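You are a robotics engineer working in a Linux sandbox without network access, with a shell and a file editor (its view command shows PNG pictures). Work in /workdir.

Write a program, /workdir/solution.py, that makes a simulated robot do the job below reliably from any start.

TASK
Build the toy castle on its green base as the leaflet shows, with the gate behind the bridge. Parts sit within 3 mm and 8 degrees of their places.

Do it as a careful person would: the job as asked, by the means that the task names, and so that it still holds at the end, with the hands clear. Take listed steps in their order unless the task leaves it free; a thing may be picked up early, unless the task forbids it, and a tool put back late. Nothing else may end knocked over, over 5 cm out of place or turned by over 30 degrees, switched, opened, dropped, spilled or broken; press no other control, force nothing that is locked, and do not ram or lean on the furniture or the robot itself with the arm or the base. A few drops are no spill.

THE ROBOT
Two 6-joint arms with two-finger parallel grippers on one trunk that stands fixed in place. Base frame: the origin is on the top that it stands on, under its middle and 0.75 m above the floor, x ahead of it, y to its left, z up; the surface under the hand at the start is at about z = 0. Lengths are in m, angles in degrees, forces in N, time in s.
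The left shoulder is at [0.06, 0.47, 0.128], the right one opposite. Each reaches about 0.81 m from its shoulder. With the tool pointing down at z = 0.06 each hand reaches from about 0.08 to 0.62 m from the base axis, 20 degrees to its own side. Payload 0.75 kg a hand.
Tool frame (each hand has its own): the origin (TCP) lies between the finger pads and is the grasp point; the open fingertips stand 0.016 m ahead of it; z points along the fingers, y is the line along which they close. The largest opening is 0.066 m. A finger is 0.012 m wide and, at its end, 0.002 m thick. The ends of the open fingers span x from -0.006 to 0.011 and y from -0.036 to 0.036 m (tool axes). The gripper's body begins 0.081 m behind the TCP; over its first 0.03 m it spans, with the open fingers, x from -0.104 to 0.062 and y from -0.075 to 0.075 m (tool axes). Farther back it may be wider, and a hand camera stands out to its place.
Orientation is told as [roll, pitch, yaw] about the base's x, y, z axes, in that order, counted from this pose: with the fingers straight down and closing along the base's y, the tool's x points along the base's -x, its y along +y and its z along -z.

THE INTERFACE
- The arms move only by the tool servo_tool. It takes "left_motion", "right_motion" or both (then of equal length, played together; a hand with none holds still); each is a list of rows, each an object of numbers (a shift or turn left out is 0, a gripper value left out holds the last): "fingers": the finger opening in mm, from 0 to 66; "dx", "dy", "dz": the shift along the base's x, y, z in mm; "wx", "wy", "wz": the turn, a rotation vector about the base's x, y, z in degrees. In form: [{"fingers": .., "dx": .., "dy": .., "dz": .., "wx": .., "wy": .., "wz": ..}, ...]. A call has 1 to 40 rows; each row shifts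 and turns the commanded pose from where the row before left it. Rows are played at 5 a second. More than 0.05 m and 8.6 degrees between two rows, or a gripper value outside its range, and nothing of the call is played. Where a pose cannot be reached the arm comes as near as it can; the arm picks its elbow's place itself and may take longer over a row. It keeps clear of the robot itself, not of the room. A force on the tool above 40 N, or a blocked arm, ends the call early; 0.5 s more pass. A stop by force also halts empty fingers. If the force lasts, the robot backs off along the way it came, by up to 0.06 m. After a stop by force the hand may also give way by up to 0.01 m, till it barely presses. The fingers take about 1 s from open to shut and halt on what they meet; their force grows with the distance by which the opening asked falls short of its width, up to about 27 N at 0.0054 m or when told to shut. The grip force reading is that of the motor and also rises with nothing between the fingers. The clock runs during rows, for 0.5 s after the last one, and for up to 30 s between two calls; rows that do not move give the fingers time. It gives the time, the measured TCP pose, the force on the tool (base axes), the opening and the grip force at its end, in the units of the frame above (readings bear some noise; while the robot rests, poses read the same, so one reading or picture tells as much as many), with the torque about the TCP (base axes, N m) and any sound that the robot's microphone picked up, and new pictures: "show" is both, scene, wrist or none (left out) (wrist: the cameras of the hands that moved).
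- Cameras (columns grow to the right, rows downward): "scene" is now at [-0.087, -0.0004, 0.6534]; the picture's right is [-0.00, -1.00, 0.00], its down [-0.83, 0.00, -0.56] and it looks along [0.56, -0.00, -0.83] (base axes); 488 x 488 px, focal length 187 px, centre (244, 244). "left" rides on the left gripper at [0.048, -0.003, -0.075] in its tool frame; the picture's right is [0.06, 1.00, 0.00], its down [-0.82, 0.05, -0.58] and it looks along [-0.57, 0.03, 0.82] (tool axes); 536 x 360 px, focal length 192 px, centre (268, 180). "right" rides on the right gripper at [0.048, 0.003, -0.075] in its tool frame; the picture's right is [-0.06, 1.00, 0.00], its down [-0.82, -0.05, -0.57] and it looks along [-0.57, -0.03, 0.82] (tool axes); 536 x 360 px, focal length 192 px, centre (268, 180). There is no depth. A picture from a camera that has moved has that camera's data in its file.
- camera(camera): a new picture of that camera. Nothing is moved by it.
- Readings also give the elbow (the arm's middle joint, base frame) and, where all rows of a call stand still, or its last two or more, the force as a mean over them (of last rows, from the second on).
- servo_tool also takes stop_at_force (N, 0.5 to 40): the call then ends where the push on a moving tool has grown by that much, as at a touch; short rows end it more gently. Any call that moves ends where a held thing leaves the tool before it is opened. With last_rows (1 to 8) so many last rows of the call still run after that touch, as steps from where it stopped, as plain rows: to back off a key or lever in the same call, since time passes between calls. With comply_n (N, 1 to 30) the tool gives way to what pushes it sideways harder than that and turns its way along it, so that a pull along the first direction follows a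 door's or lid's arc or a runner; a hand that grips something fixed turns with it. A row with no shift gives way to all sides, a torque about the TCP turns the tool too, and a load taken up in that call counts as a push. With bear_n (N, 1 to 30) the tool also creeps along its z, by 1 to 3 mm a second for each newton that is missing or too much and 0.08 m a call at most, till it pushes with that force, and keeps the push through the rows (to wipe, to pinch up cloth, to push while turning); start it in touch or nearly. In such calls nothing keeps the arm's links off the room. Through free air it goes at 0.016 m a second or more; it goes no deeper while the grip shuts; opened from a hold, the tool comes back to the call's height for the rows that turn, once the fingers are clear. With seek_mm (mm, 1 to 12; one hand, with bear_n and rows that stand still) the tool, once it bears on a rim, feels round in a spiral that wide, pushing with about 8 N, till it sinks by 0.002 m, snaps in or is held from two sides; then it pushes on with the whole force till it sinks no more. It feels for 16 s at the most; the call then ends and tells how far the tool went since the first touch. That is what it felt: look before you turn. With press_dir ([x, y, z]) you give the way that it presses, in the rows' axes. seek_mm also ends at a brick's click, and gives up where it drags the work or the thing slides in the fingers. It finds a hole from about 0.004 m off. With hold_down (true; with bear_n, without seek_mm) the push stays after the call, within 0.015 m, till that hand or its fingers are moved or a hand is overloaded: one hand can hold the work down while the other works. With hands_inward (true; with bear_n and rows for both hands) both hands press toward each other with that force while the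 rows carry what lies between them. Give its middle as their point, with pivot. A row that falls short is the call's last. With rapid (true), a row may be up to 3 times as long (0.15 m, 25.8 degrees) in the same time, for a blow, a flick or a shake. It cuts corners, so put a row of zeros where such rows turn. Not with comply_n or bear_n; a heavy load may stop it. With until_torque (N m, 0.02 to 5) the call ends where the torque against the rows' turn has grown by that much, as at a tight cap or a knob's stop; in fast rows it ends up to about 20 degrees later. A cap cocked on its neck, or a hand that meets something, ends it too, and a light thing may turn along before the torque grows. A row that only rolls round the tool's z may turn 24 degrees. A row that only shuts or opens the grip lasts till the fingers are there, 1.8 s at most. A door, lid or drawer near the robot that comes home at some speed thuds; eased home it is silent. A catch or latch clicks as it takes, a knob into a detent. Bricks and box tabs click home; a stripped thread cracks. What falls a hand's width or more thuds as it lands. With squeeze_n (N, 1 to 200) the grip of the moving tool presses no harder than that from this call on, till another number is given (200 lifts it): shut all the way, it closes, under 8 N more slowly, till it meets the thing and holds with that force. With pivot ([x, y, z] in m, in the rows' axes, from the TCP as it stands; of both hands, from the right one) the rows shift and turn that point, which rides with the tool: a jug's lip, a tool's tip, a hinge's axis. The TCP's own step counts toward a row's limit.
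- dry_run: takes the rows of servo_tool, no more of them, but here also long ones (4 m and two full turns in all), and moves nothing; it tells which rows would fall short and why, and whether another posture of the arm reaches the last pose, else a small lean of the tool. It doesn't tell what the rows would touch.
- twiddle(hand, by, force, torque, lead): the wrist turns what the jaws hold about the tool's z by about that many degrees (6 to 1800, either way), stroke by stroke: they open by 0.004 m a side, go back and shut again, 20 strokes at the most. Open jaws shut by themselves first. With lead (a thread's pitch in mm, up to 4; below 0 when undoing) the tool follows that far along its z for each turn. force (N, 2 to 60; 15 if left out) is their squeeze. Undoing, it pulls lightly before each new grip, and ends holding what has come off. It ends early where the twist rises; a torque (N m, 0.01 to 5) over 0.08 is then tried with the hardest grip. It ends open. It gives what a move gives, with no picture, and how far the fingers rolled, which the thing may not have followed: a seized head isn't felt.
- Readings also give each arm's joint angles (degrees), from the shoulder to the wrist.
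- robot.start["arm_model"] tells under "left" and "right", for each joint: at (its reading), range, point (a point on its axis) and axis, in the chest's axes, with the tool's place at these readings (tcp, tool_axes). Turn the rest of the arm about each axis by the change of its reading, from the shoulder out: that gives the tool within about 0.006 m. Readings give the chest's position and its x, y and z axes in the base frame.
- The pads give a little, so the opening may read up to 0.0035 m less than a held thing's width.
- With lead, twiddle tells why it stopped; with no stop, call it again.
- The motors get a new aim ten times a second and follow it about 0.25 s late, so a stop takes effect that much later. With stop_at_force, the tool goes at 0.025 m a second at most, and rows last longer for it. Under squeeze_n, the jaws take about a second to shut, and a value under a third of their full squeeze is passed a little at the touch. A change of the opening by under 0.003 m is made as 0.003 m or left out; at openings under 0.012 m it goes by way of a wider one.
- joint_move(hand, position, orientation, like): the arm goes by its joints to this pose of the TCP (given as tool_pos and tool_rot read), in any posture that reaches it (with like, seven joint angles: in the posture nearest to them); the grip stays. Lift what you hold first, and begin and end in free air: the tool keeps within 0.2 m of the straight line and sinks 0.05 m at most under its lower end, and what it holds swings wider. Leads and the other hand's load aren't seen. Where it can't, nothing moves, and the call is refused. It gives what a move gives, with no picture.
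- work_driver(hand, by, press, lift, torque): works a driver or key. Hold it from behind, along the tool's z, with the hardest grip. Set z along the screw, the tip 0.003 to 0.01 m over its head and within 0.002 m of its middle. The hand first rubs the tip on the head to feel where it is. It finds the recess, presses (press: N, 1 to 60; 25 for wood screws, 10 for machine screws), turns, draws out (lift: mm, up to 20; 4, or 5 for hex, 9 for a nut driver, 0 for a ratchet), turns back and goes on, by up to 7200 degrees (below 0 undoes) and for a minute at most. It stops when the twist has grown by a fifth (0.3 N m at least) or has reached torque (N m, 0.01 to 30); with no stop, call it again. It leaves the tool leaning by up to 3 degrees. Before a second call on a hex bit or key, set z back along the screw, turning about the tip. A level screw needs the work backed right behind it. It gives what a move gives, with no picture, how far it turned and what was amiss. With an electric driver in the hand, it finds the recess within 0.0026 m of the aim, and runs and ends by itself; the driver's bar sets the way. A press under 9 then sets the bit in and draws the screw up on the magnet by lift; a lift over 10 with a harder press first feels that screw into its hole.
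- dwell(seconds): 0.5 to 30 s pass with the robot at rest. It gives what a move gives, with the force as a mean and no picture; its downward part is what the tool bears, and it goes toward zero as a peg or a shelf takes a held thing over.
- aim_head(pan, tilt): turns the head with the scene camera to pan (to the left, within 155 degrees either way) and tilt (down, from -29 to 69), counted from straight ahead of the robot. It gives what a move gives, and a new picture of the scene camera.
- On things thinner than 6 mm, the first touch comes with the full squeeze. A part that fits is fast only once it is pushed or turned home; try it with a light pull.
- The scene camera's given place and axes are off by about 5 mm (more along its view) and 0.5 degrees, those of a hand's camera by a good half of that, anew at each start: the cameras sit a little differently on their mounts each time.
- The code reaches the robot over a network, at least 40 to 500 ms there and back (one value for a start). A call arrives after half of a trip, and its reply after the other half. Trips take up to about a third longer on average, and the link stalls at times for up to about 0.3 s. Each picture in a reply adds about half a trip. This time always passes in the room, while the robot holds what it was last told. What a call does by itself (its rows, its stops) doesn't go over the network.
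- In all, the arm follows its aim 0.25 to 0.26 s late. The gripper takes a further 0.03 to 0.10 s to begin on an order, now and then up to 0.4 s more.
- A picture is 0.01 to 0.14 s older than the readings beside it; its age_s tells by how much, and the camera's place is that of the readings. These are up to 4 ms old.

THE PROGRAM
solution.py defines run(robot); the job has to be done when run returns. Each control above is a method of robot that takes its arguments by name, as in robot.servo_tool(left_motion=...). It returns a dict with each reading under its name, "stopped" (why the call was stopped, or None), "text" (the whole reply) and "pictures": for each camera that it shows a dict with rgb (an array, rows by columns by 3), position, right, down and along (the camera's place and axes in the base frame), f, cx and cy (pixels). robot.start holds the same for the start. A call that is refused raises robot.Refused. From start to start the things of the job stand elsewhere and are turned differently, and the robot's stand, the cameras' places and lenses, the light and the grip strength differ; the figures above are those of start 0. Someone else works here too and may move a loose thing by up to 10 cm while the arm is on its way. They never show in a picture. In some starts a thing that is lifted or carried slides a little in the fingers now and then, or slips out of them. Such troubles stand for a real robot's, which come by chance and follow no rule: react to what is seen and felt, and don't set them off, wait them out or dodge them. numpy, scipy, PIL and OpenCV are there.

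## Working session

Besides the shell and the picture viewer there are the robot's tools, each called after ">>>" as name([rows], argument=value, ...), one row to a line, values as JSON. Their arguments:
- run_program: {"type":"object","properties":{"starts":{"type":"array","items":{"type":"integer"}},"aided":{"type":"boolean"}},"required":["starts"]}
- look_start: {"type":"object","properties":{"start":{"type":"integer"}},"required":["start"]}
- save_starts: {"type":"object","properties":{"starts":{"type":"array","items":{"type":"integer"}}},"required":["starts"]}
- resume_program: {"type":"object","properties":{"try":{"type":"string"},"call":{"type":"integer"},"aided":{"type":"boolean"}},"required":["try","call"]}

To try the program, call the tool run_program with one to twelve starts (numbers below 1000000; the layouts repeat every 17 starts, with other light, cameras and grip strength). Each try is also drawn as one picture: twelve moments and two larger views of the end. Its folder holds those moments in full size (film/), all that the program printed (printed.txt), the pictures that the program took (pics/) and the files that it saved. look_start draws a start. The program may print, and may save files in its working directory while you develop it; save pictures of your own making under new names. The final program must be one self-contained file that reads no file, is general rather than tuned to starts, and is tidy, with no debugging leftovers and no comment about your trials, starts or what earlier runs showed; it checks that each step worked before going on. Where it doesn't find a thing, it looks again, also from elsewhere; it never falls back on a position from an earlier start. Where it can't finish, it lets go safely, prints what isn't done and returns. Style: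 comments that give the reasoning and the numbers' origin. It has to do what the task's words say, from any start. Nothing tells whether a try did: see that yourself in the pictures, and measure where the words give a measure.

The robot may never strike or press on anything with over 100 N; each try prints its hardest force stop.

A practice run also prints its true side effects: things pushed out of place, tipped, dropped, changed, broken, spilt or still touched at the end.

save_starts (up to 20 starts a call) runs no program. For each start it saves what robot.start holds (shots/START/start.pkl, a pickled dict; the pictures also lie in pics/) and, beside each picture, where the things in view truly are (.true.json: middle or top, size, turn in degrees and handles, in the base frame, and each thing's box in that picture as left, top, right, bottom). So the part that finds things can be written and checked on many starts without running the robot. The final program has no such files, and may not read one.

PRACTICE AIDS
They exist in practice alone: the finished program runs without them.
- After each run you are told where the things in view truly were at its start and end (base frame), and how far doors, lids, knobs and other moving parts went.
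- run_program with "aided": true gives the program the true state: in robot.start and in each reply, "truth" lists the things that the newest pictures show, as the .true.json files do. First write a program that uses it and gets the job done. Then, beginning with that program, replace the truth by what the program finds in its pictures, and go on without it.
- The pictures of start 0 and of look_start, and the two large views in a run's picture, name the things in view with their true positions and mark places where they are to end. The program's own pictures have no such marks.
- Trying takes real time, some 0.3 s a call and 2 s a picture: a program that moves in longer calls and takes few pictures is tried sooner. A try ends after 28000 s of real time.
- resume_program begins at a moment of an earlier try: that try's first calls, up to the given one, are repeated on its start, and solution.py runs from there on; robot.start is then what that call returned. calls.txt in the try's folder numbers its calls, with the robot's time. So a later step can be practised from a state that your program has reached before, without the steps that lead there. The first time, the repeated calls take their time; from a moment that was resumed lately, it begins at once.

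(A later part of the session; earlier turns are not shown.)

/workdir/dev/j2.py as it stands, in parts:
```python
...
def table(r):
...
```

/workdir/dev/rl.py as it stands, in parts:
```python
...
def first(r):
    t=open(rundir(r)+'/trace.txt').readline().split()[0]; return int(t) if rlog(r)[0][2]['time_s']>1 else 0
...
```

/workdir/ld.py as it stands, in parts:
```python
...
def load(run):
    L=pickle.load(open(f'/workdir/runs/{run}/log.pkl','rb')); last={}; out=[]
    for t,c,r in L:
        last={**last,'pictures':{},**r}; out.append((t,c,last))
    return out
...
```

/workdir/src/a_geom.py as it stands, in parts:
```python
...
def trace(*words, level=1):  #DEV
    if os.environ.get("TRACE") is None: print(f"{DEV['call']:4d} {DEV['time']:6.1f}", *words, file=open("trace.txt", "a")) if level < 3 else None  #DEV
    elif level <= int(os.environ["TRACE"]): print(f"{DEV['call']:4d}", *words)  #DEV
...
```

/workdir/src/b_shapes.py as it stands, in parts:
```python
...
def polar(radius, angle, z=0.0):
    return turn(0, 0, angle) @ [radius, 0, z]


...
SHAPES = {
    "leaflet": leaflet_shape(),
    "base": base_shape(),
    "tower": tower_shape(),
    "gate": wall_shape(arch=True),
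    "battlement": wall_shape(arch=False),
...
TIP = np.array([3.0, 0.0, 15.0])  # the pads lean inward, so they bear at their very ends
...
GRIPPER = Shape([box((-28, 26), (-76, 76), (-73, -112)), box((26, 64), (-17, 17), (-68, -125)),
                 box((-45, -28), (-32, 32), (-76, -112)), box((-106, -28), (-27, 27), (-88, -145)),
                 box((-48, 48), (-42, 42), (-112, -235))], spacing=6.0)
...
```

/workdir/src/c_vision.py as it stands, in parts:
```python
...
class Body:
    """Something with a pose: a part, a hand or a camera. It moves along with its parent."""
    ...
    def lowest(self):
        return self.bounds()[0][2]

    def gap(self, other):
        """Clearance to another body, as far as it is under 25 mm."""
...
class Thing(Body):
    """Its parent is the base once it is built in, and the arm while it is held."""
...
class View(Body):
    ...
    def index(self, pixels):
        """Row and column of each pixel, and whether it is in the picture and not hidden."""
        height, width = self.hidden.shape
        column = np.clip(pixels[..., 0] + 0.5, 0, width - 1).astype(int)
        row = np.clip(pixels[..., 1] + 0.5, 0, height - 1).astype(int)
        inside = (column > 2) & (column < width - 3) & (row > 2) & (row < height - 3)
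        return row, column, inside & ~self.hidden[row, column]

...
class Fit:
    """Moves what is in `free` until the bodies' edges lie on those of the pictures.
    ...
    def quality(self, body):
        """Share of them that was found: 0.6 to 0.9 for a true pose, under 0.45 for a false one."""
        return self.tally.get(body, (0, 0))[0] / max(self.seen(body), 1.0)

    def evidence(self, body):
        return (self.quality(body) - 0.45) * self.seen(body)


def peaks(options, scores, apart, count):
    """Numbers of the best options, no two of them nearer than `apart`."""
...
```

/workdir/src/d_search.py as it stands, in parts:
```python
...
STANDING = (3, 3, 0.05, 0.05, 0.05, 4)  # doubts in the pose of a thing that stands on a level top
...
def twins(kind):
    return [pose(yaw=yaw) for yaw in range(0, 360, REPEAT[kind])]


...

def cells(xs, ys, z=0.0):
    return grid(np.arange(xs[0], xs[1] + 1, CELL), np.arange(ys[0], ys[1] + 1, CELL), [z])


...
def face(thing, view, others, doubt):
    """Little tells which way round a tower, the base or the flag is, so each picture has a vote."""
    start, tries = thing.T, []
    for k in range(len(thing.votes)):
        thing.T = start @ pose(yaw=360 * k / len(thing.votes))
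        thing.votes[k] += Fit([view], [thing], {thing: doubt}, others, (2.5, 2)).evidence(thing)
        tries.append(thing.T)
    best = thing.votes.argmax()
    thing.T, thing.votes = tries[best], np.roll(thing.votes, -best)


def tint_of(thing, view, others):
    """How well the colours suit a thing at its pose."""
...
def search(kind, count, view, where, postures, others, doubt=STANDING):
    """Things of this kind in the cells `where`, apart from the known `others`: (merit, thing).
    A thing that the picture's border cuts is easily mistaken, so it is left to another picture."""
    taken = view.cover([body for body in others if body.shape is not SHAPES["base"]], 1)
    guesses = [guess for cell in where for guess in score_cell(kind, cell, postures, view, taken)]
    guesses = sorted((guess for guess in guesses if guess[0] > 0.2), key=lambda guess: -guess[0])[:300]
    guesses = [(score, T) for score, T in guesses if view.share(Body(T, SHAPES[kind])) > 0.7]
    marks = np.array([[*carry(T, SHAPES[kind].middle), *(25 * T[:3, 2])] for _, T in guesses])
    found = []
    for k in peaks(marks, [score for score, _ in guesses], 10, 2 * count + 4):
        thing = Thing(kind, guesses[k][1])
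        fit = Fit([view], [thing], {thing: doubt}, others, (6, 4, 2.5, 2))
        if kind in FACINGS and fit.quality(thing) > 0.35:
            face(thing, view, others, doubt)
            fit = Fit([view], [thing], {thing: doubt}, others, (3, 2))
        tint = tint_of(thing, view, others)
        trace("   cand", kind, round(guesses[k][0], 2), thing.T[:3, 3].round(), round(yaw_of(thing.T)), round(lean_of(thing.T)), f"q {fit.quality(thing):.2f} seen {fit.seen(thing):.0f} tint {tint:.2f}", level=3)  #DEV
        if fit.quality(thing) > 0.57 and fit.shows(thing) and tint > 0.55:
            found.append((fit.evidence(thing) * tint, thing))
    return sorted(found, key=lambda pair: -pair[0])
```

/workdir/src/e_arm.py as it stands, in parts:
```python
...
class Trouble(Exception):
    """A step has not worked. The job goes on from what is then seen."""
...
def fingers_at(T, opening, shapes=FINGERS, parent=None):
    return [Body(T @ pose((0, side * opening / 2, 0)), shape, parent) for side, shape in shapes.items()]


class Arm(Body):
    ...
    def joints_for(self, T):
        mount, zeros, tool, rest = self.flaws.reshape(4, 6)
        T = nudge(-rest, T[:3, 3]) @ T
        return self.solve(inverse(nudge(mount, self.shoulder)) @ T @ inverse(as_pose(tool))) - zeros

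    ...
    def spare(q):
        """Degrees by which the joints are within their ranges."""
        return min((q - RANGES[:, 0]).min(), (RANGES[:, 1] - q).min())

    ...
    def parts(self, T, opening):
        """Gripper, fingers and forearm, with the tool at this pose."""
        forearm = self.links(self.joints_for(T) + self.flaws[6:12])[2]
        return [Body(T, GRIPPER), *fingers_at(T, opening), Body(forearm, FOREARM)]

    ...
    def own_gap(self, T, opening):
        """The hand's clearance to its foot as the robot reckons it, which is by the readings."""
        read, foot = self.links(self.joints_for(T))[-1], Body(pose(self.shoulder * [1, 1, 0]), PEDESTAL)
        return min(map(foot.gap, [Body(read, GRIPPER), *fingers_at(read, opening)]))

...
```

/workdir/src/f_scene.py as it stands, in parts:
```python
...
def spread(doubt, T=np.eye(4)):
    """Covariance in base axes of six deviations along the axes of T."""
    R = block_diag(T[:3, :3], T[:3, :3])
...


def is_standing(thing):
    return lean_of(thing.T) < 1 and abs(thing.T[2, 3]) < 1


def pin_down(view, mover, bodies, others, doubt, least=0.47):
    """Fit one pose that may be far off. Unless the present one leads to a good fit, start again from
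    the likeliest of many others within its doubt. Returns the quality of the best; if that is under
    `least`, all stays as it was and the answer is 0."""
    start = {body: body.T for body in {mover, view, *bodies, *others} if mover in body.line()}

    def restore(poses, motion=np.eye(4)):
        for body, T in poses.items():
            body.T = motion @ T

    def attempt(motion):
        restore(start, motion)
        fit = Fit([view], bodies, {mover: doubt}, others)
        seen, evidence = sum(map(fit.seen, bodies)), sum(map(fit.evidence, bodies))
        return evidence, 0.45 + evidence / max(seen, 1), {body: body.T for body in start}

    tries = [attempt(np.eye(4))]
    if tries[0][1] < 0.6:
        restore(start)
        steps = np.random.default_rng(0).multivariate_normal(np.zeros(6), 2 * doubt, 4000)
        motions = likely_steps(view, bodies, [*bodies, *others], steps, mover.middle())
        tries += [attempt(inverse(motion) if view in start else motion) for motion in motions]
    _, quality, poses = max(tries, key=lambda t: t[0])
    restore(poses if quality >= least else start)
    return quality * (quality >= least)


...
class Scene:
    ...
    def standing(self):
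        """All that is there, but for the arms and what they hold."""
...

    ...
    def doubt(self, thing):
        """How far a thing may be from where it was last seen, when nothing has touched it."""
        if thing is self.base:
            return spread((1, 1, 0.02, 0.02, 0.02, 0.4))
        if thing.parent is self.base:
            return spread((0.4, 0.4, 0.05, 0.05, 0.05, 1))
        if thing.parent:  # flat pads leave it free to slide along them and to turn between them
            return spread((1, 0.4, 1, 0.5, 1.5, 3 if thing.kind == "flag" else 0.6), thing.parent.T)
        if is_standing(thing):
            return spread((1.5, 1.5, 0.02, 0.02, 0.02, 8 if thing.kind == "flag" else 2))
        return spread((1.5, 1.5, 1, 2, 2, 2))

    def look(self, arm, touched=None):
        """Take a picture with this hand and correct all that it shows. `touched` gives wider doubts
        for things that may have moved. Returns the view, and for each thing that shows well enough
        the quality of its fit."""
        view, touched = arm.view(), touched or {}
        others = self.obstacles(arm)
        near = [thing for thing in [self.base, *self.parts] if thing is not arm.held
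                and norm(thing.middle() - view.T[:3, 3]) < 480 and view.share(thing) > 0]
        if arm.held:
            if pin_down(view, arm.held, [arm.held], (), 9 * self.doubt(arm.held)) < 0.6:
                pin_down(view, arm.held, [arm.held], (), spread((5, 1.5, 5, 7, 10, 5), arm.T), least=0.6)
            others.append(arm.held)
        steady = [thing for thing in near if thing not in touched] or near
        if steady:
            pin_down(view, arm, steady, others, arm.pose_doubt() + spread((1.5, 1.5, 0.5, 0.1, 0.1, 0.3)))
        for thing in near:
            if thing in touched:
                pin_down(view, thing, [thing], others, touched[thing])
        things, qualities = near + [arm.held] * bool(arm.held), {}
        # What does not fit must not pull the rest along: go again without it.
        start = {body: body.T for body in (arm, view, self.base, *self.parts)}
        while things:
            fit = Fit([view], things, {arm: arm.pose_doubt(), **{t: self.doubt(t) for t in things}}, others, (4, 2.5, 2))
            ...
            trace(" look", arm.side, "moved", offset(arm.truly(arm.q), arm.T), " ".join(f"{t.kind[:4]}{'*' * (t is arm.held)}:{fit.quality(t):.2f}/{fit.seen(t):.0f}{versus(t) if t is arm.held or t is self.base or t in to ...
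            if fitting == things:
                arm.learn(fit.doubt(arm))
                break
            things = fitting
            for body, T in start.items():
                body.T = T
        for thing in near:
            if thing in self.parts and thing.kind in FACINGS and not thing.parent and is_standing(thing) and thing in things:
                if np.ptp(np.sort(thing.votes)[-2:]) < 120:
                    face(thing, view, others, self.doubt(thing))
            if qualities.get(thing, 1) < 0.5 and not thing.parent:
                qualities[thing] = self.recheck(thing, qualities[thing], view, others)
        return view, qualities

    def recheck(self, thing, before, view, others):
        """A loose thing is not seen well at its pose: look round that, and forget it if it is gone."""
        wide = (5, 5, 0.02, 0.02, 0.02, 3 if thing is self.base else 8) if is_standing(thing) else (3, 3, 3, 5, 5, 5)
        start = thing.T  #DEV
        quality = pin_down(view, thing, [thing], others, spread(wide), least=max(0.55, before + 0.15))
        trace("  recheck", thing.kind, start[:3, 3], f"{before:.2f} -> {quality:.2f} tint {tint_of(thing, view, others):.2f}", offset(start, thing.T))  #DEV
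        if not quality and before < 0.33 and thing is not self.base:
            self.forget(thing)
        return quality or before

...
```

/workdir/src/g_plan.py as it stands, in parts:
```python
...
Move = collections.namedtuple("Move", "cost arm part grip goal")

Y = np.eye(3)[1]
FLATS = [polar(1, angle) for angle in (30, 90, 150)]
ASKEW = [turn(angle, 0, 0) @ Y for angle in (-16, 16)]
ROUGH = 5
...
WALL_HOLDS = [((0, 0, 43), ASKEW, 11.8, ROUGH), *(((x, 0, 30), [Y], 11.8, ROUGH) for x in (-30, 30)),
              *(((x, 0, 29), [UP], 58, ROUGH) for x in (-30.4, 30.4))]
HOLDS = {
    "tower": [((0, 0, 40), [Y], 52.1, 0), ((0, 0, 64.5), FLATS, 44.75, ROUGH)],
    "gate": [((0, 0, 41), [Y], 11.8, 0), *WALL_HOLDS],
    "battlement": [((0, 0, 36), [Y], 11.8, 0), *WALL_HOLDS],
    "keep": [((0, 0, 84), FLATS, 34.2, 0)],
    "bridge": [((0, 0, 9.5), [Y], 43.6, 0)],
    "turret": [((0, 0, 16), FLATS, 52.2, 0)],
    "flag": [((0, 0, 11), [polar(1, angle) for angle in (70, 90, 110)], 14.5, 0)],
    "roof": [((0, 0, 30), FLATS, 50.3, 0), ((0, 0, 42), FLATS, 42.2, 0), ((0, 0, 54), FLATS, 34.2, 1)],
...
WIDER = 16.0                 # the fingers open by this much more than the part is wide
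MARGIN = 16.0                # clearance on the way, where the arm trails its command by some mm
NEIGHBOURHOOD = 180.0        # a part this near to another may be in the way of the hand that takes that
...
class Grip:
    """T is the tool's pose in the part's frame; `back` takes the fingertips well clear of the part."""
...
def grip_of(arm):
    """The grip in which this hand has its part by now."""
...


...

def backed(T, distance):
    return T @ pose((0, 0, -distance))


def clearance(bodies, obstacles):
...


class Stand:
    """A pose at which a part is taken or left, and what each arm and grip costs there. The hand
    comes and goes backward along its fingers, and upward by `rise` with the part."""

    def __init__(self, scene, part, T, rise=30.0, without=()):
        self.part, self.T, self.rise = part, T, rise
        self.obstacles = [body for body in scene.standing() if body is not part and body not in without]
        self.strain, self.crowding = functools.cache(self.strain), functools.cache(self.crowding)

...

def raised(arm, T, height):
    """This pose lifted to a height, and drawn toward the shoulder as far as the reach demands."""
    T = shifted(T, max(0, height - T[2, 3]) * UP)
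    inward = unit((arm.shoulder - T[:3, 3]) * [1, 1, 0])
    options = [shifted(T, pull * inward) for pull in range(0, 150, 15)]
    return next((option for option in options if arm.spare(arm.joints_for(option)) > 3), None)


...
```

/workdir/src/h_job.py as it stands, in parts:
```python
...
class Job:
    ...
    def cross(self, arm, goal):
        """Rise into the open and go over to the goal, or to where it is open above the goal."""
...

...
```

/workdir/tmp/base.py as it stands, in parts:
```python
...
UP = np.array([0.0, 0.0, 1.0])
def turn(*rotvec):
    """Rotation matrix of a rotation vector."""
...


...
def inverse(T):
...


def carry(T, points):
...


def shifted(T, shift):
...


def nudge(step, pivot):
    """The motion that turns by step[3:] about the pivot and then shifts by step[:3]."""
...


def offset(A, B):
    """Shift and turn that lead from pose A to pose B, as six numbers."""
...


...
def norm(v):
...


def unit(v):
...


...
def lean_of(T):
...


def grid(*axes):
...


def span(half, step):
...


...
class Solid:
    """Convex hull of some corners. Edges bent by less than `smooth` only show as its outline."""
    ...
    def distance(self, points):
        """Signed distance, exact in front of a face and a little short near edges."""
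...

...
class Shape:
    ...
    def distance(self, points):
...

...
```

```bash
cd /workdir; cat dev/g1.py; cat dev/rl.py; cat dev/off.py; cat dev/p1.py; cat dev/q1.py; cat dev/q8.py; ls runs; cd dev; time python g1.py
```

```text
from off import *
for kind in HOLDS:
    sh=SHAPES[kind]; hull=Solid(sh.corners); m=sh.inside.mean(0)
    print(kind,len(grips(kind)),'com',m.round())
    for T in rests(kind):
        c=carry(T,sh.corners); foot=c[c[:,2]<0.3][:,:2]; mm=carry(T,m)
        try: e=-(ConvexHull(foot).equations@[*mm[:2],1]).max()
        except Exception: e=0
        print('   up in part frame',T[2,:3].round(2),'h %.0f tip angle %.0f'%(mm[2],np.degrees(np.arctan2(e,mm[2]))),turns_needed(kind,T))
"""run logs and offline replay"""
import sys; sys.path.insert(0,'/workdir/dev')
import pickle,cv2,glob,os,numpy as np,functools
def rundir(r): return glob.glob(f'/workdir/runs/{r}*' if isinstance(r,str) else f'/workdir/runs/{int(r):03d}_*')[0]
@functools.cache
def rlog(r): return pickle.load(open(rundir(r)+'/log.pkl','rb'))
@functools.cache
def picmap(r):
    fs=[f for f in sorted(glob.glob(rundir(r)+'/pics/*.png'),key=lambda f:int(os.path.basename(f).split('_')[0]))]
    ns=[n for n,(name,kw,rep) in enumerate(rlog(r)) if n and isinstance(rep,dict) and rep['pictures']]
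    return dict(zip(ns[::-1],fs[::-1]))
def first(r):
    t=open(rundir(r)+'/trace.txt').readline().split()[0]; return int(t) if rlog(r)[0][2]['time_s']>1 else 0
def rgb(r,n): return cv2.imread(picmap(r)[n-first(r)])[:,:,::-1].copy()
class Done(BaseException): pass
class Replay:
    """returns the logged replies from call n on"""
    class Refused(Exception): pass
    def __init__(s,r,n=None,stop=10**9):
        s.r,s.L,s.k0=r,rlog(r),first(r); s.n=s.k0 if n is None else n; s.start=s.L[0][2]; s.stop=stop
    def __getattr__(s,name):
        def call(**kw):
            import off
            if s.n>=s.stop or s.n+1-s.k0>=len(s.L): raise Done('end')
            nm,k,rep=s.L[s.n+1-s.k0]
            if nm!=name: raise Done(f'diverged at {s.n+1}: {name} vs {nm}')
            s.n+=1; off.DEV['call']=s.n
            if isinstance(rep,str): raise s.Refused(rep)
            rep=dict(rep); rep['pictures']={c:{**p,'rgb':rgb(s.r,s.n)} for c,p in rep['pictures'].items()}
            if 'truth' in rep and name=='camera': off.DEV['truth']=[off.truth_pose(t) for t in rep['truth'] if t['name'] in off.KIND]
            return rep
        return call
def replay(r,stop,hook=None):
    """the job as it was after call `stop`; hook(scene,arm,view,fit) runs after each look"""
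    import off
    snaps=[f for f in sorted(glob.glob(rundir(r)+'/snaps/*.pkl')) if int(f[-8:-4])<stop]
    old=off.Scene.look
    def look(self,arm,*a,**k):
        out=old(self,arm,*a,**k)
        if hook: hook(self,arm,*out)
        return out
    off.Scene.look=look
    try:
        if snaps:
            R=Replay(r,int(snaps[-1][-8:-4]),stop); job=off.restore(snaps[-1],R); job.build(False)
        else:
            R=Replay(r,None,stop); job=off.Job(R); job.build()
    except Done as e: print(e)
    except off.Trouble as e: print('Trouble',e)
    finally: off.Scene.look=old
    return job
"""offline helpers"""
import sys,os,glob,json,pickle,time
sys.path[:0]=['/workdir/src','/workdir']
os.environ.setdefault('TRACE','1')
import importlib
for m in sorted(glob.glob('/workdir/src/*.py')): last=importlib.import_module(os.path.basename(m)[:-3])
globals().update({k:v for k,v in vars(last).items() if not k.startswith('__')})
import ld

def truth_pose(t):
    k=KIND[t['name']]; c=np.array(t['centre'])*1000; y=t['yaw']
    off={'tower':(3.5,1.5,0),'flag':(9.5,0,0)}.get(k,(0,0,0)); p=c-turn(0,0,y)@off; p[2]=t['foot_top_z'][0]*1000
    return k,pose(p,yaw=y+{'base':90,'tower':30,'turret':90,'keep':90,'bridge':90}.get(k,0))
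def start_truth(s):
    tr={}
    for f in glob.glob(f'/workdir/shots/{s%17}/pics/*.true.json'):
        t=json.load(open(f)); t=t if isinstance(t,list) else t['things']
        for x in t: tr[(x['name'],tuple(x['centre'][:2]))]=x
    return list(tr.values())
def truth_things(tr): return [Thing(*truth_pose(t)) for t in tr if t['name'] in KIND]
def start_of(s): return pickle.load(open(f'/workdir/shots/{s}/start.pkl','rb'))
def overlay(view,bodies,sc=2,flip=True,blockers=None):
    im=view.rgb.copy(); im[view.hidden]=im[view.hidden]*0.7+[0,0,50]
    im=cv2.resize((255*(im.clip(0,255)/255)**0.7).astype('u1'),None,fx=sc,fy=sc,interpolation=cv2.INTER_CUBIC)
    for b in bodies:
        for p in view.edge_points(b,blockers or bodies,3.0)[1]:
            x,y=((p+0.5)*sc-0.5).round().astype(int); im[y:y+1+(sc>2),x:x+1+(sc>2)]=(0,255,255) if b.parent is None or not isinstance(b.parent,Arm) else (255,255,0)
    return im[::-1,::-1] if flip else im
def wrapd(a,m): return (a+m/2)%m-m/2
"""dry planning on the true layouts"""
import sys; sys.path.insert(0,'/workdir/dev')
import os; os.environ['TRACE']='0'
from off import *
class R: Refused=KeyError
def job_of(s):
    r=R(); r.start=start_of(s%17); J=Job(r); S=J.scene; TT=truth_things(start_truth(s))
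    S.base=[t for t in TT if t.kind=='base'][0]; S.parts=[t for t in TT if t is not S.base]
    if len(S.parts)<15: S.parts.append(Thing('flag',pose((490,290,0),yaw=-90)))
    v=View(r.start['pictures']['scene'],camera_pose(r.start['pictures']['scene']))
    l=search('leaflet',1,v,cells((415,640),(-220,220)),upright('leaflet'),[S.base]); S.leaflet=l[0][1] if l else Thing('leaflet',pose((530,0,0)))
    for a in S.arms: a.flaws=np.random.default_rng(s+a.sign+1).normal(0,0.7*FLAWS*(np.arange(24)>2)+3*(np.arange(24)<3))
    for a in S.arms: jump(a,hand_pose(a,250,420,270))
    return J
def cross(a,g,o):
    jump(a,in_the_open(a,a.T,o)); return route(a,in_the_open(a,g,o),o)
def jump(a,T): a.arrive(a.links(a.joints_for(T))[-1])
if __name__=='__main__':
  for s in map(int,sys.argv[1:]):
    J=job_of(s); S=J.scene; out=[]
    cov=[0]*len(S.parts)
    for a in S.arms:
        for x,y,h,p in VIEWPOINTS:
            T=hand_pose(a,x,y,235,h,p); assert a.spare(a.joints_for(T))>5,(x,y,a.joints_for(T))
            v=View(J.scene.robot.start['pictures'][a.side],T@a.mount); v.hidden|=v.cover(fingers_at(T,66),3)
            for k,t in enumerate(S.parts): cov[k]+=v.share(t)>0.8 and norm(t.middle()-v.T[:3,3])<430
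    print('START',s,end=' ')
    for place in J.places:
        for it in range(4):
            t0=time.time()
            parts=[p for p in S.parts if p.kind==place.kind and not p.parent]
            if not parts: print('  none',place.kind); break
            m,direct=J.choose(place); rise=place.entries[0]+25
            if m.cost==np.inf: print('  FAIL',place.kind); place.part=parts[0]; parts[0].T=J.seat(place); parts[0].parent=S.base; break
            t1=time.time(); a=m.arm; g=m.grip; part=m.part
            for o in S.arms:
                if o is not a: jump(o,hand_pose(o,250,420,270))
            try:
                p1=cross(a,backed(part.T@g.T,g.back),S.obstacles(a)); jump(a,part.T@g.T); a.opening=g.width; a.held=part; part.parent=a; jump(a,shifted(a.T,30*UP))
                p2=cross(a,shifted(m.goal,(rise if direct else 25)*UP)@g.T,S.obstacles(a))
            except Trouble as e: print('  ',place.kind,a.held,e); p1=p2=[a.T]
            a.held=None; part.T=m.goal; part.parent=None; jump(a,backed(m.goal@g.T,g.back))
            out.append(f"{part.kind[:4]}{'' if direct else '~'}/{a.side[0]} c{m.cost:.1f} g{g.cost} p{np.degrees(np.arcsin(-(m.goal@g.T)[2,0])):.0f} n{len(p1)},{len(p2)} z{max(T[2,3] for T in p2):.0f} t{t1-t0:.1f},{time.time()-t1:.1f}")
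            if direct: part.parent=S.base; place.part=part; break
    print(' | '.join(o for o in out if '~' in o or float(o.split()[1][1:])>3.5))
import sys; sys.path.insert(0,'dev')
from rl import *
r,lo,hi=sys.argv[1],int(sys.argv[2]),int(sys.argv[3])
L=pickle.load(open(glob.glob(f'runs/{r}*')[0]+'/log.pkl','rb'))
for n in range(lo,hi+1):
    nm,kw,rep=L[n]
    if isinstance(rep,str): print(n,nm,rep); continue
    side='left' if 'left_motion' in kw else 'right'
    txt=[l for l in rep['text'].split('\n') if not l.startswith(('left_','right_','chest','head','time_s','truth','{','['))]
    print(n,nm,{k:(len(v) if isinstance(v,list) else v) for k,v in kw.items()},rep.get(side+'_tool_pos'),rep.get(side+'_ft_force'),rep.get(side+'_joint angles'),'|',' '.join(txt)[:300])
from off import *
from rl import *
r='015_start1'
print(sorted(os.listdir(rundir(r)+'/snaps')))
J=restore(rundir(r)+'/snaps/0155.pkl',Replay(r,155)); S=J.scene
part=[p for p in S.parts if lean_of(p.T)>20][0]
print(part.T, turns_needed('tower',part.T),[ (turns_needed('tower',T),T[2,:3].round(2)) for T in rests('tower')])
st=Stand(S,part,part.T); a=S.arms[0]
for g in grips('tower'):
    if st.strain(a,g)<np.inf:
        T=part.T@g.T; B=a.parts(T,g.opening)
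        print(carry(g.T,TIP).round(),g.T[:3,1].round(1),'down now %.2f upright %.2f'%(T[2,2],g.T[2,2]),'strain %.1f crowd %.1f'%(st.strain(a,g),st.crowding(a,g)),np.round([b.lowest() for b in B]))
v=View({**rlog(r)[155][2]['pictures']['left'],'rgb':rgb(r,155)},a.T@a.mount)
ld.sheet([overlay(v,[S.base,*S.parts])],'tmp/a.png',1)
002_start1
003_start1
004_start1
005_start5
005_start8
006_start3
007_start0
008_start0
009_start0
010_start0
010_start1
011_start1
012_start1
012_start2
012_start3
012_start4
013_start1
014_start1
015_start1
015_start3
015_start8
015_start9
tower 150 com [ 1.  0. 33.]
   up in part frame [-0. -1.  0.] h 26 tip angle 29 2
   up in part frame [0. 1. 0.] h 26 tip angle 29 2
   up in part frame [ 0.87 -0.5  -0.  ] h 26 tip angle 29 1
   up in part frame [ 0.87  0.5  -0.  ] h 27 tip angle 29 1
   up in part frame [-0.87 -0.5  -0.  ] h 32 tip angle 16 1
   up in part frame [-0.87  0.5  -0.  ] h 32 tip angle 16 1
   up in part frame [-1.  0.  0.] h 33 tip angle 14 1
   up in part frame [-0.  0. -1.] h 37 tip angle 28 2
   up in part frame [-0.67 -0.38 -0.64] h 39 tip angle 5 2
   up in part frame [-0.67  0.38 -0.64] h 39 tip angle 5 2
gate 582 com [ 1. -0. 30.]
   up in part frame [0. 1. 0.] h 6 tip angle 78 2
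   up in part frame [-0.  0. -1.] h 28 tip angle 12 2
   up in part frame [-1.  0.  0.] h 46 tip angle 7 1
battlement 574 com [ 1. -0. 27.]
   up in part frame [0. 1. 0.] h 6 tip angle 78 2
   up in part frame [-0.  0. -1.] h 31 tip angle 11 2
   up in part frame [-1.  0.  0.] h 46 tip angle 7 1
keep 228 com [ 0.  0. 64.]
   up in part frame [-0.87 -0.5   0.03] h 19 tip angle 30 2
   up in part frame [-0.  0. -1.] h 76 tip angle 1 2
bridge 96 com [ 0. -0.  5.]
   up in part frame [-0.  0. -1.] h 12 tip angle 60 2
   up in part frame [0. 1. 0.] h 22 tip angle 13 2
   up in part frame [-1.  0.  0.] h 28 tip angle 10 1
turret 288 com [ 0.  0. 23.]
   up in part frame [-0.   -1.    0.05] h 27 tip angle 30 1
   up in part frame [-0.   -0.73 -0.68] h 35 tip angle 5 2
   up in part frame [-0.  0. -1.] h 46 tip angle 6 2
flag 168 com [ 1.  0. 15.]
   up in part frame [-0.11 -0.98 -0.14] h 10 tip angle 12 2
   up in part frame [ 0.19 -0.97 -0.13] h 10 tip angle 7 2
   up in part frame [-0.11  0.98 -0.14] h 10 tip angle 12 2
   up in part frame [ 0.55 -0.82 -0.13] h 10 tip angle 7 2
   up in part frame [ 0.19  0.97 -0.13] h 10 tip angle 7 2
   up in part frame [ 0.82 -0.55 -0.13] h 10 tip angle 8 2
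   up in part frame [ 0.55  0.82 -0.13] h 10 tip angle 8 2
   up in part frame [ 0.97 -0.19 -0.13] h 10 tip angle 9 2
   up in part frame [ 0.82  0.55 -0.13] h 10 tip angle 9 2
   up in part frame [ 0.97  0.19 -0.13] h 10 tip angle 10 2
   up in part frame [-0.94 -0.19  0.3 ] h 15 tip angle 3 1
   up in part frame [-0.94  0.19  0.3 ] h 15 tip angle 5 1
   up in part frame [-0.39  0.   -0.92] h 51 tip angle 1 2
   up in part frame [-0.  0. -1.] h 55 tip angle 2 2
roof 126 com [ 0.  1. 26.]
   up in part frame [-0.   -0.95 -0.32] h 25 tip angle 29 2
   up in part frame [-0.  0. -1.] h 73 tip angle 1 2
real	0m4.091s
user	0m4.059s
sys	0m0.130s
```

```bash
cd /workdir; cat > dev/s1.py <<'E'
"""all stops in the logs"""
import sys; sys.path.insert(0,'dev')
from rl import *
for f in sorted(glob.glob('runs/*/log.pkl')):
    if len(sys.argv)>1 and not any(a in f for a in sys.argv[1:]): continue
    try: L=pickle.load(open(f,'rb'))
    except Exception as e: continue
    shut=None
    for n,e in enumerate(L):
        if len(e)!=3: break
        nm,kw,rep=e
        if isinstance(rep,dict) and nm=='servo_tool':
            side='left' if 'left_motion' in kw else 'right'
            if 'squeeze_n' in kw: shut=(rep['time_s'],rep[side+'_tool_pos'],rep[side+'_grip_width']); k=sum('squeeze_n' in x[1] for x in L[:n+1])
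            if rep.get('stopped'):
                snd=[l for l in rep['text'].split('\n') if 'sound' in l.lower() or 'thud' in l]
                print(f.split('/')[1],n,rep['time_s'],side,rep[side+'_tool_pos'],rep[side+'_grip_width'],rep[side+'_gripper_force'],'shut',shut and (k,shut),'|',rep['stopped'][:90],snd)
E
python dev/s1.py
```

```text
010_start0 210 329.6 right [0.146, -0.1639, 0.0757] 0.0 21.5 shut (6, (322.4, [0.2105, -0.3641, 0.0502], 0.0111)) | stopped in row 20 (right hand): the held thing left the tool; the commanded pose is now th []
015_start1 144 275.9 left [0.2647, 0.0981, 0.1456] 0.0 4.3 shut (3, (266.1, [0.1897, 0.2034, 0.0566], 0.0512)) | stopped in row 8 (left hand): the held thing left the tool; the commanded pose is now the  []
015_start9 597 875.9 right [0.3208, -0.3365, 0.072] 0.032 17.3 shut (17, (873.8, [0.3213, -0.3357, 0.0428], 0.0519)) | stopped in row 6 (right hand): the held thing left the tool; the commanded pose is now the []
```

```bash
cd /workdir; cp -r src old/src_ctx5; python - <<'E'
import re
def sub(f,a,b,cnt=1):
    s=open(f).read(); assert s.count(a)>=1,(f,a); open(f,'w').write(s.replace(a,b,cnt))

# ---- d_search: rests, settled
s=open('src/d_search.py').read()
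i=s.index('@functools.cache\ndef rests'); j=s.index('def cells')
s=s[:i]+'''def tipping(kind, T):
    """The tilt at which a part that rests at T would fall over."""
    corners, middle = carry(T, SHAPES[kind].corners), carry(T, SHAPES[kind].inside.mean(0))
    foot = ConvexHull(corners[corners[:, 2] < 0.3, :2]).equations
    return np.degrees(np.arctan2(-(foot @ [*middle[:2], 1]).max(), middle[2]))


def righting(up):
    """The shortest turn that makes this direction point up."""
    axis = np.cross(up, UP) if up[2] > -0.999 else np.eye(3)[0]
    return unit(axis) * np.degrees(np.arccos(np.clip(up[2], -1, 1)))


@functools.cache
def rests(kind, repeats=True):
    """The ways in which a part can rest on the table, upright first: on each side of its hull
    where it is not about to tip. Without `repeats`, those that look alike are given once."""
    middle, found = SHAPES[kind].inside.mean(0), [np.eye(4)]
    for plane in sorted(Solid(SHAPES[kind].corners).planes, key=lambda p: -(p[:3] @ middle + p[3])):
        R = turn(righting(-plane[:3]))
        T = pose(-(plane[:3] @ middle + plane[3]) * UP - R @ middle, R)
        alike = [known @ twin for known in found for twin in twins(kind)[:1 if repeats else None]]
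        if all(T[2, :3] @ known[2, :3] < 0.97 for known in alike) and tipping(kind, T) > 4:
            found.append(T)
    return found


def settled(kind, T, floor=0.0):
    """Where a part comes to rest that is left at T: it tips onto the nearest of its sides."""
    rest = max(rests(kind), key=lambda rest: rest[2, :3] @ T[2, :3])
    corners = carry(T, SHAPES[kind].corners)
    T = nudge(np.r_[0, 0, 0, righting(T[:3, :3] @ rest[2, :3])], corners[corners[:, 2].argmin()]) @ T
    return shifted(T, (floor - Body(T, SHAPES[kind]).lowest()) * UP)


def is_resting(thing):
    """Whether it is flat on the table, and does not lean on anything."""
    return norm(offset(thing.T, settled(thing.kind, thing.T))) < 1


def is_standing(thing):
    return lean_of(thing.T) < 1 and abs(thing.T[2, 3]) < 1


def toppled(kind):
    return [pose(yaw=yaw) @ rest for rest in rests(kind, False)[1:] for yaw in range(0, 360, 12)]


'''+s[j:]
s=s.replace('''    start, tries = thing.T, []
    for k in range(len(thing.votes)):
        thing.T = start @ pose(yaw=360 * k / len(thing.votes))
''','''    start, tries, rolls = thing.T, [], is_resting(thing) and not is_standing(thing)
    for k in range(len(thing.votes)):
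        thing.T = start @ pose(yaw=360 * k / len(thing.votes))
        if rolls:  # a tower lies higher on its ribs than on its side
            thing.T = shifted(thing.T, -thing.lowest() * UP)
''')
s=s.replace('''        tint = tint_of(thing, view, others)
        trace("   cand"''','''        if doubt is not STANDING and fit.quality(thing) > 0.5:
            level = Thing(kind, settled(kind, thing.T))
            level_fit = Fit([view], [level], {level: STANDING}, others)
            if level_fit.evidence(level) > 0.8 * fit.evidence(thing):
                thing, fit = level, level_fit
        tint = tint_of(thing, view, others)
        trace("   cand"''')
open('src/d_search.py','w').write(s)

# ---- scene
f='src/f_scene.py'
sub(f,'''def is_standing(thing):
    return lean_of(thing.T) < 1 and abs(thing.T[2, 3]) < 1


''','')
sub(f,'''def pin_down(view, mover, bodies, others, doubt, least=0.47):
    """Fit one pose that may be far off. Unless the present one leads to a good fit, start again from
    the likeliest of many others within its doubt. Returns the quality of the best; if that is under
    `least`, all stays as it was and the answer is 0."""''','''def pin_down(view, mover, bodies, others, doubt, least=0.47, leaps=()):
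    """Fit one pose that may be far off. Unless the present one leads to a good fit, start again from
    the likeliest of many others within its doubt, also after each of the motions `leaps`. Returns
    the quality of the best; if that is under `least`, all stays as it was and the answer is 0."""''')
sub(f,'''    if tries[0][1] < 0.6:
        restore(start)
''','''    for leap in [np.eye(4), *leaps] if tries[0][1] < 0.6 else ():
        restore(start, leap)
''')
sub(f,'''attempt(inverse(motion) if view in start else motion) for''','''attempt((inverse(motion) if view in start else motion) @ leap) for''')
sub(f,'''        if thing.parent:  # flat pads leave it free to slide along them and to turn between them
            return spread((1, 0.4, 1, 0.5, 1.5, 3 if thing.kind == "flag" else 0.6), thing.parent.T)
        if is_standing(thing):
            return spread((1.5, 1.5, 0.02, 0.02, 0.02, 8 if thing.kind == "flag" else 2))
        return spread((1.5, 1.5, 1, 2, 2, 2))
''','''        spin = spread((0, 0, 0, 0, 0, thing.kind == "flag"), thing.T)  # it is round
        if thing.parent:  # flat pads leave it free to slide along them and to turn between them
            return spread((1, 0.4, 1, 0.5, 1.5, 0.6), thing.parent.T) + 3 ** 2 * spin
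        return spread((1.5, 1.5, 0.02, 0.02, 0.02, 2) if is_resting(thing) else (1.5, 1.5, 1, 2, 2, 2)) + 8 ** 2 * spin
''')
sub(f,'''            if pin_down(view, arm.held, [arm.held], (), 9 * self.doubt(arm.held)) < 0.6:
                pin_down(view, arm.held, [arm.held], (), spread((5, 1.5, 5, 7, 10, 5), arm.T), least=0.6)
''','''            if pin_down(view, arm.held, [arm.held], (), 9 * self.doubt(arm.held)) < 0.6:
                # It may have sunk between the pads, or swung round their ends.
                slips = [(15, 0), (30, 0), (50, 0), *((0, swing) for swing in (-75, -50, -25, 25, 50, 75))]
                leaps = [nudge(np.r_[-sunk * UP, swing * arm.T[:3, 1]], carry(arm.T, TIP)) for sunk, swing in slips]
                pin_down(view, arm.held, [arm.held], (), spread((5, 1.5, 5, 8, 9, 5), arm.T), 0.6, leaps)
''')
sub(f,'''and not thing.parent and is_standing(thing) and thing in things:''','''and not thing.parent and thing in things:''')
sub(f,'''if is_standing(thing) else (3, 3, 3, 5, 5, 5)''','''if is_resting(thing) else (3, 3, 3, 5, 5, 5)''')

# ---- plan
f='src/g_plan.py'
sub(f,'''Y = np.eye(3)[1]
''','''X, Y, _ = np.eye(3)
''')
sub(f,'''    "tower": [((0, 0, 40), [Y], 52.1, 0), ((0, 0, 64.5), FLATS, 44.75, ROUGH)],''','''    "tower": [((0, 0, 40), [Y], 52.1, 0), ((0, 0, 64.5), FLATS, 44.75, ROUGH),
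              *((turn(0, 0, a) @ [3.4, rib, 36], [polar(1, a)], 58.85, ROUGH) for a in (-30, 30) for rib in (-8, 8))],''')
sub(f,'''    "battlement": [((0, 0, 36), [Y], 11.8, 0), *WALL_HOLDS],''','''    "battlement": [((0, 0, 36), [Y], 11.8, 0), *WALL_HOLDS, *(((x, 0, 29), [UP], 58, ROUGH) for x in (-10.15, 10.15))],''')
sub(f,'''    "bridge": [((0, 0, 9.5), [Y], 43.6, 0)],''','''    "bridge": [((0, 0, 9.5), [Y], 43.6, 0), *(((0, y, 10), [X], 56, ROUGH) for y in (-19, 19))],''')
sub(f,'''    "flag": [((0, 0, 11), [polar(1, angle) for angle in (70, 90, 110)], 14.5, 0)],''','''    "flag": [((0, 0, 11), [polar(1, a) for a in (70, 90, 110)], 14.5, 0),
             ((0, 0, 11), [polar(1, a) for a in range(-50, 51, 20)], 14.5, ROUGH)],''')
s=open(f).read()
i=s.index('@functools.cache\ndef grips'); j=s.index('def backed')
s=s[:i]+'''@functools.cache
def grips(kind):
    """Each hold, with the hand turned about the closing direction and either way round. With the
    fingers 4 mm less deep, it also serves for a part that lies low on the table."""
    part, found = Body(np.eye(4), SHAPES[kind]), []
    for point, directions, width, cost in HOLDS[kind]:
        for closing, flip, pitch, short in itertools.product(directions, (1, -1), np.arange(-180, 180, 7.5), (0, 4)):
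            across = unit(np.cross(flip * closing, -UP if abs(closing[2]) < 0.5 else Y))
            R = np.c_[across, flip * closing, np.cross(across, flip * closing)] @ turn(0, pitch, 0)
            T = pose(point - R @ (TIP + short * UP), R)
            squash = 4 if directions is ASKEW else 1  # a wall that is taken askew gives way
            if part.gap(Body(T, GRIPPER)) > 6 and min(map(part.gap, fingers_at(T, width))) > -squash:
                found.append(Grip(part.shape, T, width, max(cost, ROUGH) + 1 if short else cost))
    return found


'''+s[j:]
i=s.index('class Stand'); j=s.index('def raised')
s=s[:i]+'''def eased(kind, T, grip):
    """A squat part may be left a little tilted, where the hand would else lean by over 45 degrees.
    It rocks back from that, and is far from tipping over."""
    along = (T @ grip.T)[:3, 2]
    tilt = min(180 - lean_of(T @ grip.T) - 45, 0.7 * (tipping(kind, np.eye(4)) - 15), 25)
    if tilt <= 0 or lean_of(T) > 1:
        return T
    foot = carry(T, SHAPES[kind].corners[SHAPES[kind].corners[:, 2] == 0])
    return nudge(np.r_[0, 0, 0, tilt * unit(np.cross(UP, along))], foot[(foot @ along).argmax()]) @ T


@functools.cache
def ladder(kind):
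    """The ways of resting, ranked by how many moves it takes to stand the part up from there: one
    grip must suit both ends of a move. With each rung come the grips that can leave a part so."""
    def suited(T):
        tools = {grip: eased(kind, T, grip) @ grip.T for grip in grips(kind)}
        return {grip for grip, tool in tools.items() if tool[2, 2] < -STEEPEST
                and min(Body(tool, GRIPPER).lowest() - 4, clearance(fingers_at(tool, grip.opening), ())) > 3}

    rungs, others = [([np.eye(4)], suited(np.eye(4)))], [(T, suited(T)) for T in rests(kind)[1:]]
    while near := [(T, suit) for T, suit in others if suit & rungs[-1][1] and tipping(kind, T) > 6.5]:
        others = [(T, suit) for T, suit in others if not suit & rungs[-1][1]]
        rungs.append(([T for T, _ in near], set().union(*(suit for _, suit in near))))
    return rungs


class Stand:
    """A pose at which a part is taken or left, and what each arm and grip costs there. The hand
    comes and goes backward along its fingers, and upward by `rise` with the part."""

    def __init__(self, scene, part, T, rise=30.0, without=(), easy=False):
        self.part, self.T, self.rise, self.easy = part, T, rise, easy
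        self.obstacles = [body for body in scene.standing() if body is not part and body not in without]
        self.strain, self.crowding = functools.cache(self.strain), functools.cache(self.crowding)

    def pose(self, grip):
        return eased(self.part.kind, self.T, grip) if self.easy else self.T

    def strain(self, arm, grip):
        tool = self.pose(grip) @ grip.T
        if tool[2, 2] > -STEEPEST:
            return np.inf
        # Leaning away from its camera, the hand sees the part's side and what is under it.
        pitch, roll = np.degrees(np.arcsin(-tool[2, :2]))
        cost = ((pitch - (8 if self.part.kind in ("gate", "battlement") else 20)) / 25) ** 2 + abs(roll) / 30
        cost += (lean_of(self.pose(grip)) - lean_of(self.T)) / 5
        for T in (tool, shifted(tool, self.rise * UP), backed(tool, grip.back)):
            q = arm.joints_for(T)
            if arm.spare(q) < 3:
                return np.inf
            cost += 2 * np.exp(-arm.spare(q) / 10) + (q[3] / 120) ** 2
        return cost

    def crowding(self, arm, grip):
        tool = self.pose(grip) @ grip.T
        least = arm.own_gap(tool, grip.opening)
        for T in (tool, *(backed(tool, share * grip.back) for share in (0.5, 1)),
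                  *(shifted(tool, share * self.rise * UP) for share in (0.5, 1))):
            bodies = arm.parts(T, grip.opening)
            # Only the fingertips may come as near as 3 mm to the table.
            least = min(least, clearance(bodies, self.obstacles), bodies[0].lowest() - 4)
            if least < 3:
                return np.inf
        return 4 * max(0, 1 - least / 14) ** 2


class Planner:
    def __init__(self, scene):
        self.scene = scene
        self.tried = collections.Counter()  # a grip that has failed on a part costs more next time

    def move(self, start, ends=(None,), among=None):
        """The best way from one stand to any of some others in one go, by a fine grip or by one of
        those given. With no ends, it is the best way to take the part. Clearances take long to
        check, so that is left out for moves that cannot be the best any more."""
        part, options = start.part, []
        for arm, grip in itertools.product(self.scene.arms, grips(part.kind)):
            if (grip.cost < ROUGH if among is None else grip in among) and start.strain(arm, grip) < np.inf:
                cost = grip.cost + 2 * self.tried[part, arm, grip] + start.strain(arm, grip)
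                options += [(cost + (end.strain(arm, grip) if end else 0), arm, grip, end) for end in ends]
        best = Move(np.inf, None, part, None, None)
        for cost, arm, grip, end in sorted(options, key=lambda option: option[0]):
            for stand in filter(None, (start, end)):
                cost += stand.crowding(arm, grip) if cost < best.cost else 0
            if cost < best.cost:
                best = Move(cost, arm, part, grip, end and end.pose(grip))
        return best

    def free_stands(self, part, postures, shun=None):
        """Poses on the table with room for the part and a hand, spot by spot, the nearest first."""
        others = [body for body in self.scene.standing() if body is not part]
        spots = grid(np.arange(110, 471, 20), span(440, 20), [0])
        if shun:
            spots = spots[np.linalg.norm(spots - shun.middle(), axis=1) > NEIGHBOURHOOD]
        room = np.full(len(spots), 70.0)
        for body, height in itertools.product(others, (5, 45)):
            room = np.minimum(room, body.shape.distance(carry(inverse(body.T), spots + height * UP)))
        merits = np.where(room > 40, 4 * room - np.linalg.norm(spots - part.middle(), axis=1), -np.inf)
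        for spot in spots[peaks(spots, merits, 50, 60)]:
            poses = [pose(spot, yaw=yaw) @ posture for posture in postures for yaw in range(0, 360, 20)]
            yield [Stand(self.scene, part, T, easy=True) for T in poses if min(map(Body(T, part.shape).gap, others)) > 20]

    def detour(self, start, ends=(), shun=None):
        """Where no one move will do: set the part down so that one will, or as near to upright as can be."""
        part, onward = start.part, functools.partial(self.move, ends=ends) if ends else None
        best = Move(np.inf, None, part, None, None)
        for postures, suited in ladder(part.kind):
            least, finds = self.move(start, among=suited).cost, 0
            for stands in self.free_stands(part, postures, shun) if least < np.inf else ():
                for move, stand in sorted(((self.move(start, [s], suited), s) for s in stands), key=lambda m: m[0].cost):
                    if move.cost < best.cost and onward:
                        move = move._replace(cost=move.cost + onward(stand).cost)
                    best = min(best, move, key=lambda move: move.cost)
                finds += best.cost < np.inf
                if best.cost < least + 2 + 2 * finds:  # the longer the search, the less choosy
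                    break
            if best.cost < np.inf or is_standing(part):
                break
            onward = functools.partial(self.move, among=suited)
        return best

    def make_room(self, start):
        """For a part that its neighbours hem in: a move that takes the worst of them away."""
        scene, part, every = self.scene, start.part, set(grips(start.part.kind))
        hardship = self.move(start, among=every).cost

        def gain(others):
            return min(hardship, 30) - min(self.move(Stand(scene, part, part.T, without=others), among=every).cost, 30)

        distances = {other: norm(other.middle() - part.middle()) for other in scene.parts if not other.parent}
        near = [other for other, distance in distances.items() if 0 < distance < NEIGHBOURHOOD]
        if hardship > ROUGH + 3 and gain(near) > 3:
            for other in sorted(near, key=lambda other: distances[other] / 100 - gain([other])):
                move = self.detour(Stand(scene, other, other.T), shun=part)
                if move.cost < np.inf:
                    return move
        return None

    def resting_place(self, arm):
        """A pose on the table at which this hand can leave what it holds, upright if it can be."""
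        grip = grip_of(arm)
        for postures, _ in ladder(arm.held.kind):
            postures = [T for T in postures if (eased(arm.held.kind, T, grip) @ grip.T)[2, 2] < -STEEPEST]
            for stands in self.free_stands(arm.held, postures):
                for stand in sorted(stands, key=lambda stand: stand.strain(arm, grip)):
                    if stand.strain(arm, grip) < 15 and stand.crowding(arm, grip) < 2.5:
                        return stand.pose(grip)
        raise Trouble(f"there is no room to set the {arm.held.kind} down")


'''+s[j:]
s=s.replace('''MARGIN = 16.0 ''','''STEEPEST = 0.45              # the fingers point down at least so much: they lean by 63 degrees at most
MARGIN = 16.0 ''')
open(f,'w').write(s)
E
cat > dev/g1.py <<'E'
from off import *
for kind in HOLDS:
    t0=time.time(); L=ladder(kind)
    print(kind,len(grips(kind)),'rungs',[(len(p),len(s)) for p,s in L],'%.1fs'%(time.time()-t0),'tip %.0f'%tipping(kind,np.eye(4)))
    for T in rests(kind,False)[1:]:
        out=[]
        for n,(p,suit) in enumerate(L):
            ok=[]
            for g in suit:
                tool=T@g.T; c=min(Body(tool,GRIPPER).lowest()-4,clearance(fingers_at(tool,g.opening),()))
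                if tool[2,2]<-STEEPEST and c>3: ok.append((c,g))
            if ok:
                c,g=max(ok,key=lambda o:o[0]); out=f'-> rung {n}: {len(ok)} grips, best clearance {c:.1f} cost {g.cost} w {g.width} tilt {lean_of(eased(kind,np.eye(4),g)) if n==0 else 0:.0f}'; break
        print('   up',T[2,:3].round(2),'tip %.0f'%tipping(kind,T),out)
E
cd dev; time python g1.py
```

```text
tower 1128 rungs [(1, 573), (7, 537), (1, 318)] 2.4s tip 38
   up [-0. -1.  0.] tip 29 -> rung 0: 64 grips, best clearance 18.4 cost 6 w 58.85 tilt 16
   up [0. 1. 0.] tip 29 -> rung 0: 64 grips, best clearance 18.4 cost 6 w 58.85 tilt 16
   up [ 0.87 -0.5  -0.  ] tip 29 -> rung 0: 64 grips, best clearance 18.4 cost 6 w 58.85 tilt 16
   up [ 0.87  0.5  -0.  ] tip 29 -> rung 0: 64 grips, best clearance 18.4 cost 6 w 58.85 tilt 16
   up [-0.87 -0.5  -0.  ] tip 16 -> rung 0: 78 grips, best clearance 21.8 cost 6 w 58.85 tilt 16
   up [-0.87  0.5  -0.  ] tip 16 -> rung 0: 78 grips, best clearance 21.8 cost 6 w 58.85 tilt 16
   up [-1.  0.  0.] tip 14 -> rung 0: 42 grips, best clearance 34.5 cost 6 w 52.1 tilt 16
   up [ 0.  0. -1.] tip 28 -> rung 1: 94 grips, best clearance 33.2 cost 6 w 58.85 tilt 0
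   up [-0.67 -0.38 -0.64] tip 5 -> rung 0: 3 grips, best clearance 24.3 cost 6 w 58.85 tilt 16
   up [-0.67  0.38 -0.64] tip 5 -> rung 0: 3 grips, best clearance 24.3 cost 6 w 58.85 tilt 16
gate 1182 rungs [(1, 316), (2, 774), (3, 334)] 1.6s tip 11
   up [0. 1. 0.] tip 78 -> rung 1: 20 grips, best clearance 5.8 cost 6 w 58 tilt 0
   up [ 0.  0. -1.] tip 12 -> rung 1: 76 grips, best clearance 27.9 cost 6 w 11.8 tilt 0
   up [-1.  0.  0.] tip 7 -> rung 0: 77 grips, best clearance 76.9 cost 6 w 11.8 tilt 0
battlement 1550 rungs [(1, 316), (2, 1038), (3, 464)] 1.9s tip 12
   up [0. 1. 0.] tip 78 -> rung 1: 42 grips, best clearance 5.8 cost 6 w 58 tilt 0
   up [ 0.  0. -1.] tip 11 -> rung 1: 78 grips, best clearance 27.9 cost 6 w 11.8 tilt 0
   up [-1.  0.  0.] tip 7 -> rung 0: 77 grips, best clearance 76.9 cost 6 w 11.8 tilt 0
keep 480 rungs [(1, 204), (6, 234)] 0.6s tip 15
   up [-0.87 -0.5   0.03] tip 30 -> rung 0: 14 grips, best clearance 5.8 cost 6 w 34.2 tilt 0
bridge 576 rungs [(1, 240), (4, 276), (1, 146)] 0.6s tip 77
   up [ 0.  0. -1.] tip 60 -> rung 1: 30 grips, best clearance 7.7 cost 6 w 43.6 tilt 0
   up [0. 1. 0.] tip 13 -> rung 0: 30 grips, best clearance 42.9 cost 6 w 56 tilt 25
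   up [-1.  0.  0.] tip 10 -> rung 0: 23 grips, best clearance 30.1 cost 6 w 43.6 tilt 25
turret 576 rungs [(1, 252), (6, 336)] 1.1s tip 48
   up [-0.   -1.    0.05] tip 30 -> rung 0: 48 grips, best clearance 11.4 cost 6 w 52.2 tilt 23
   up [-0.   -0.73 -0.68] tip 5 -> rung 1: 68 grips, best clearance 29.9 cost 6 w 52.2 tilt 0
   up [ 0.  0. -1.] tip 6 -> rung 1: 72 grips, best clearance 52.2 cost 6 w 52.2 tilt 0
flag 922 rungs [(1, 474), (10, 395)] 1.7s tip 35
   up [-0.11 -0.98 -0.14] tip 12 -> rung 0: 15 grips, best clearance 9.2 cost 6 w 14.5 tilt 14
   up [ 0.19 -0.97 -0.13] tip 7 -> rung 0: 17 grips, best clearance 9.8 cost 6 w 14.5 tilt 14
   up [-0.11  0.98 -0.14] tip 12 -> rung 0: 15 grips, best clearance 9.2 cost 6 w 14.5 tilt 14
   up [ 0.55 -0.82 -0.13] tip 7 -> rung 0: 15 grips, best clearance 9.0 cost 6 w 14.5 tilt 14
   up [ 0.19  0.97 -0.13] tip 7 -> rung 0: 17 grips, best clearance 9.8 cost 6 w 14.5 tilt 14
   up [ 0.82 -0.55 -0.13] tip 8 -> rung 0: 14 grips, best clearance 8.3 cost 6 w 14.5 tilt 14
   up [ 0.55  0.82 -0.13] tip 8 -> rung 0: 15 grips, best clearance 9.0 cost 6 w 14.5 tilt 14
   up [ 0.97 -0.19 -0.13] tip 9 -> rung 0: 16 grips, best clearance 7.6 cost 6 w 14.5 tilt 14
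   up [ 0.82  0.55 -0.13] tip 9 -> rung 0: 14 grips, best clearance 8.3 cost 6 w 14.5 tilt 14
   up [ 0.97  0.19 -0.13] tip 10 -> rung 0: 16 grips, best clearance 7.6 cost 6 w 14.5 tilt 14
   up [-0.94  0.19  0.3 ] tip 5 -> rung 0: 85 grips, best clearance 13.9 cost 6 w 14.5 tilt 14
roof 444 rungs [(1, 444), (6, 24)] 1.0s tip 53
   up [-0.   -0.95 -0.32] tip 29 -> rung 0: 8 grips, best clearance 5.9 cost 6 w 50.3 tilt 23
real	0m13.088s
user	0m13.039s
sys	0m0.154s
```

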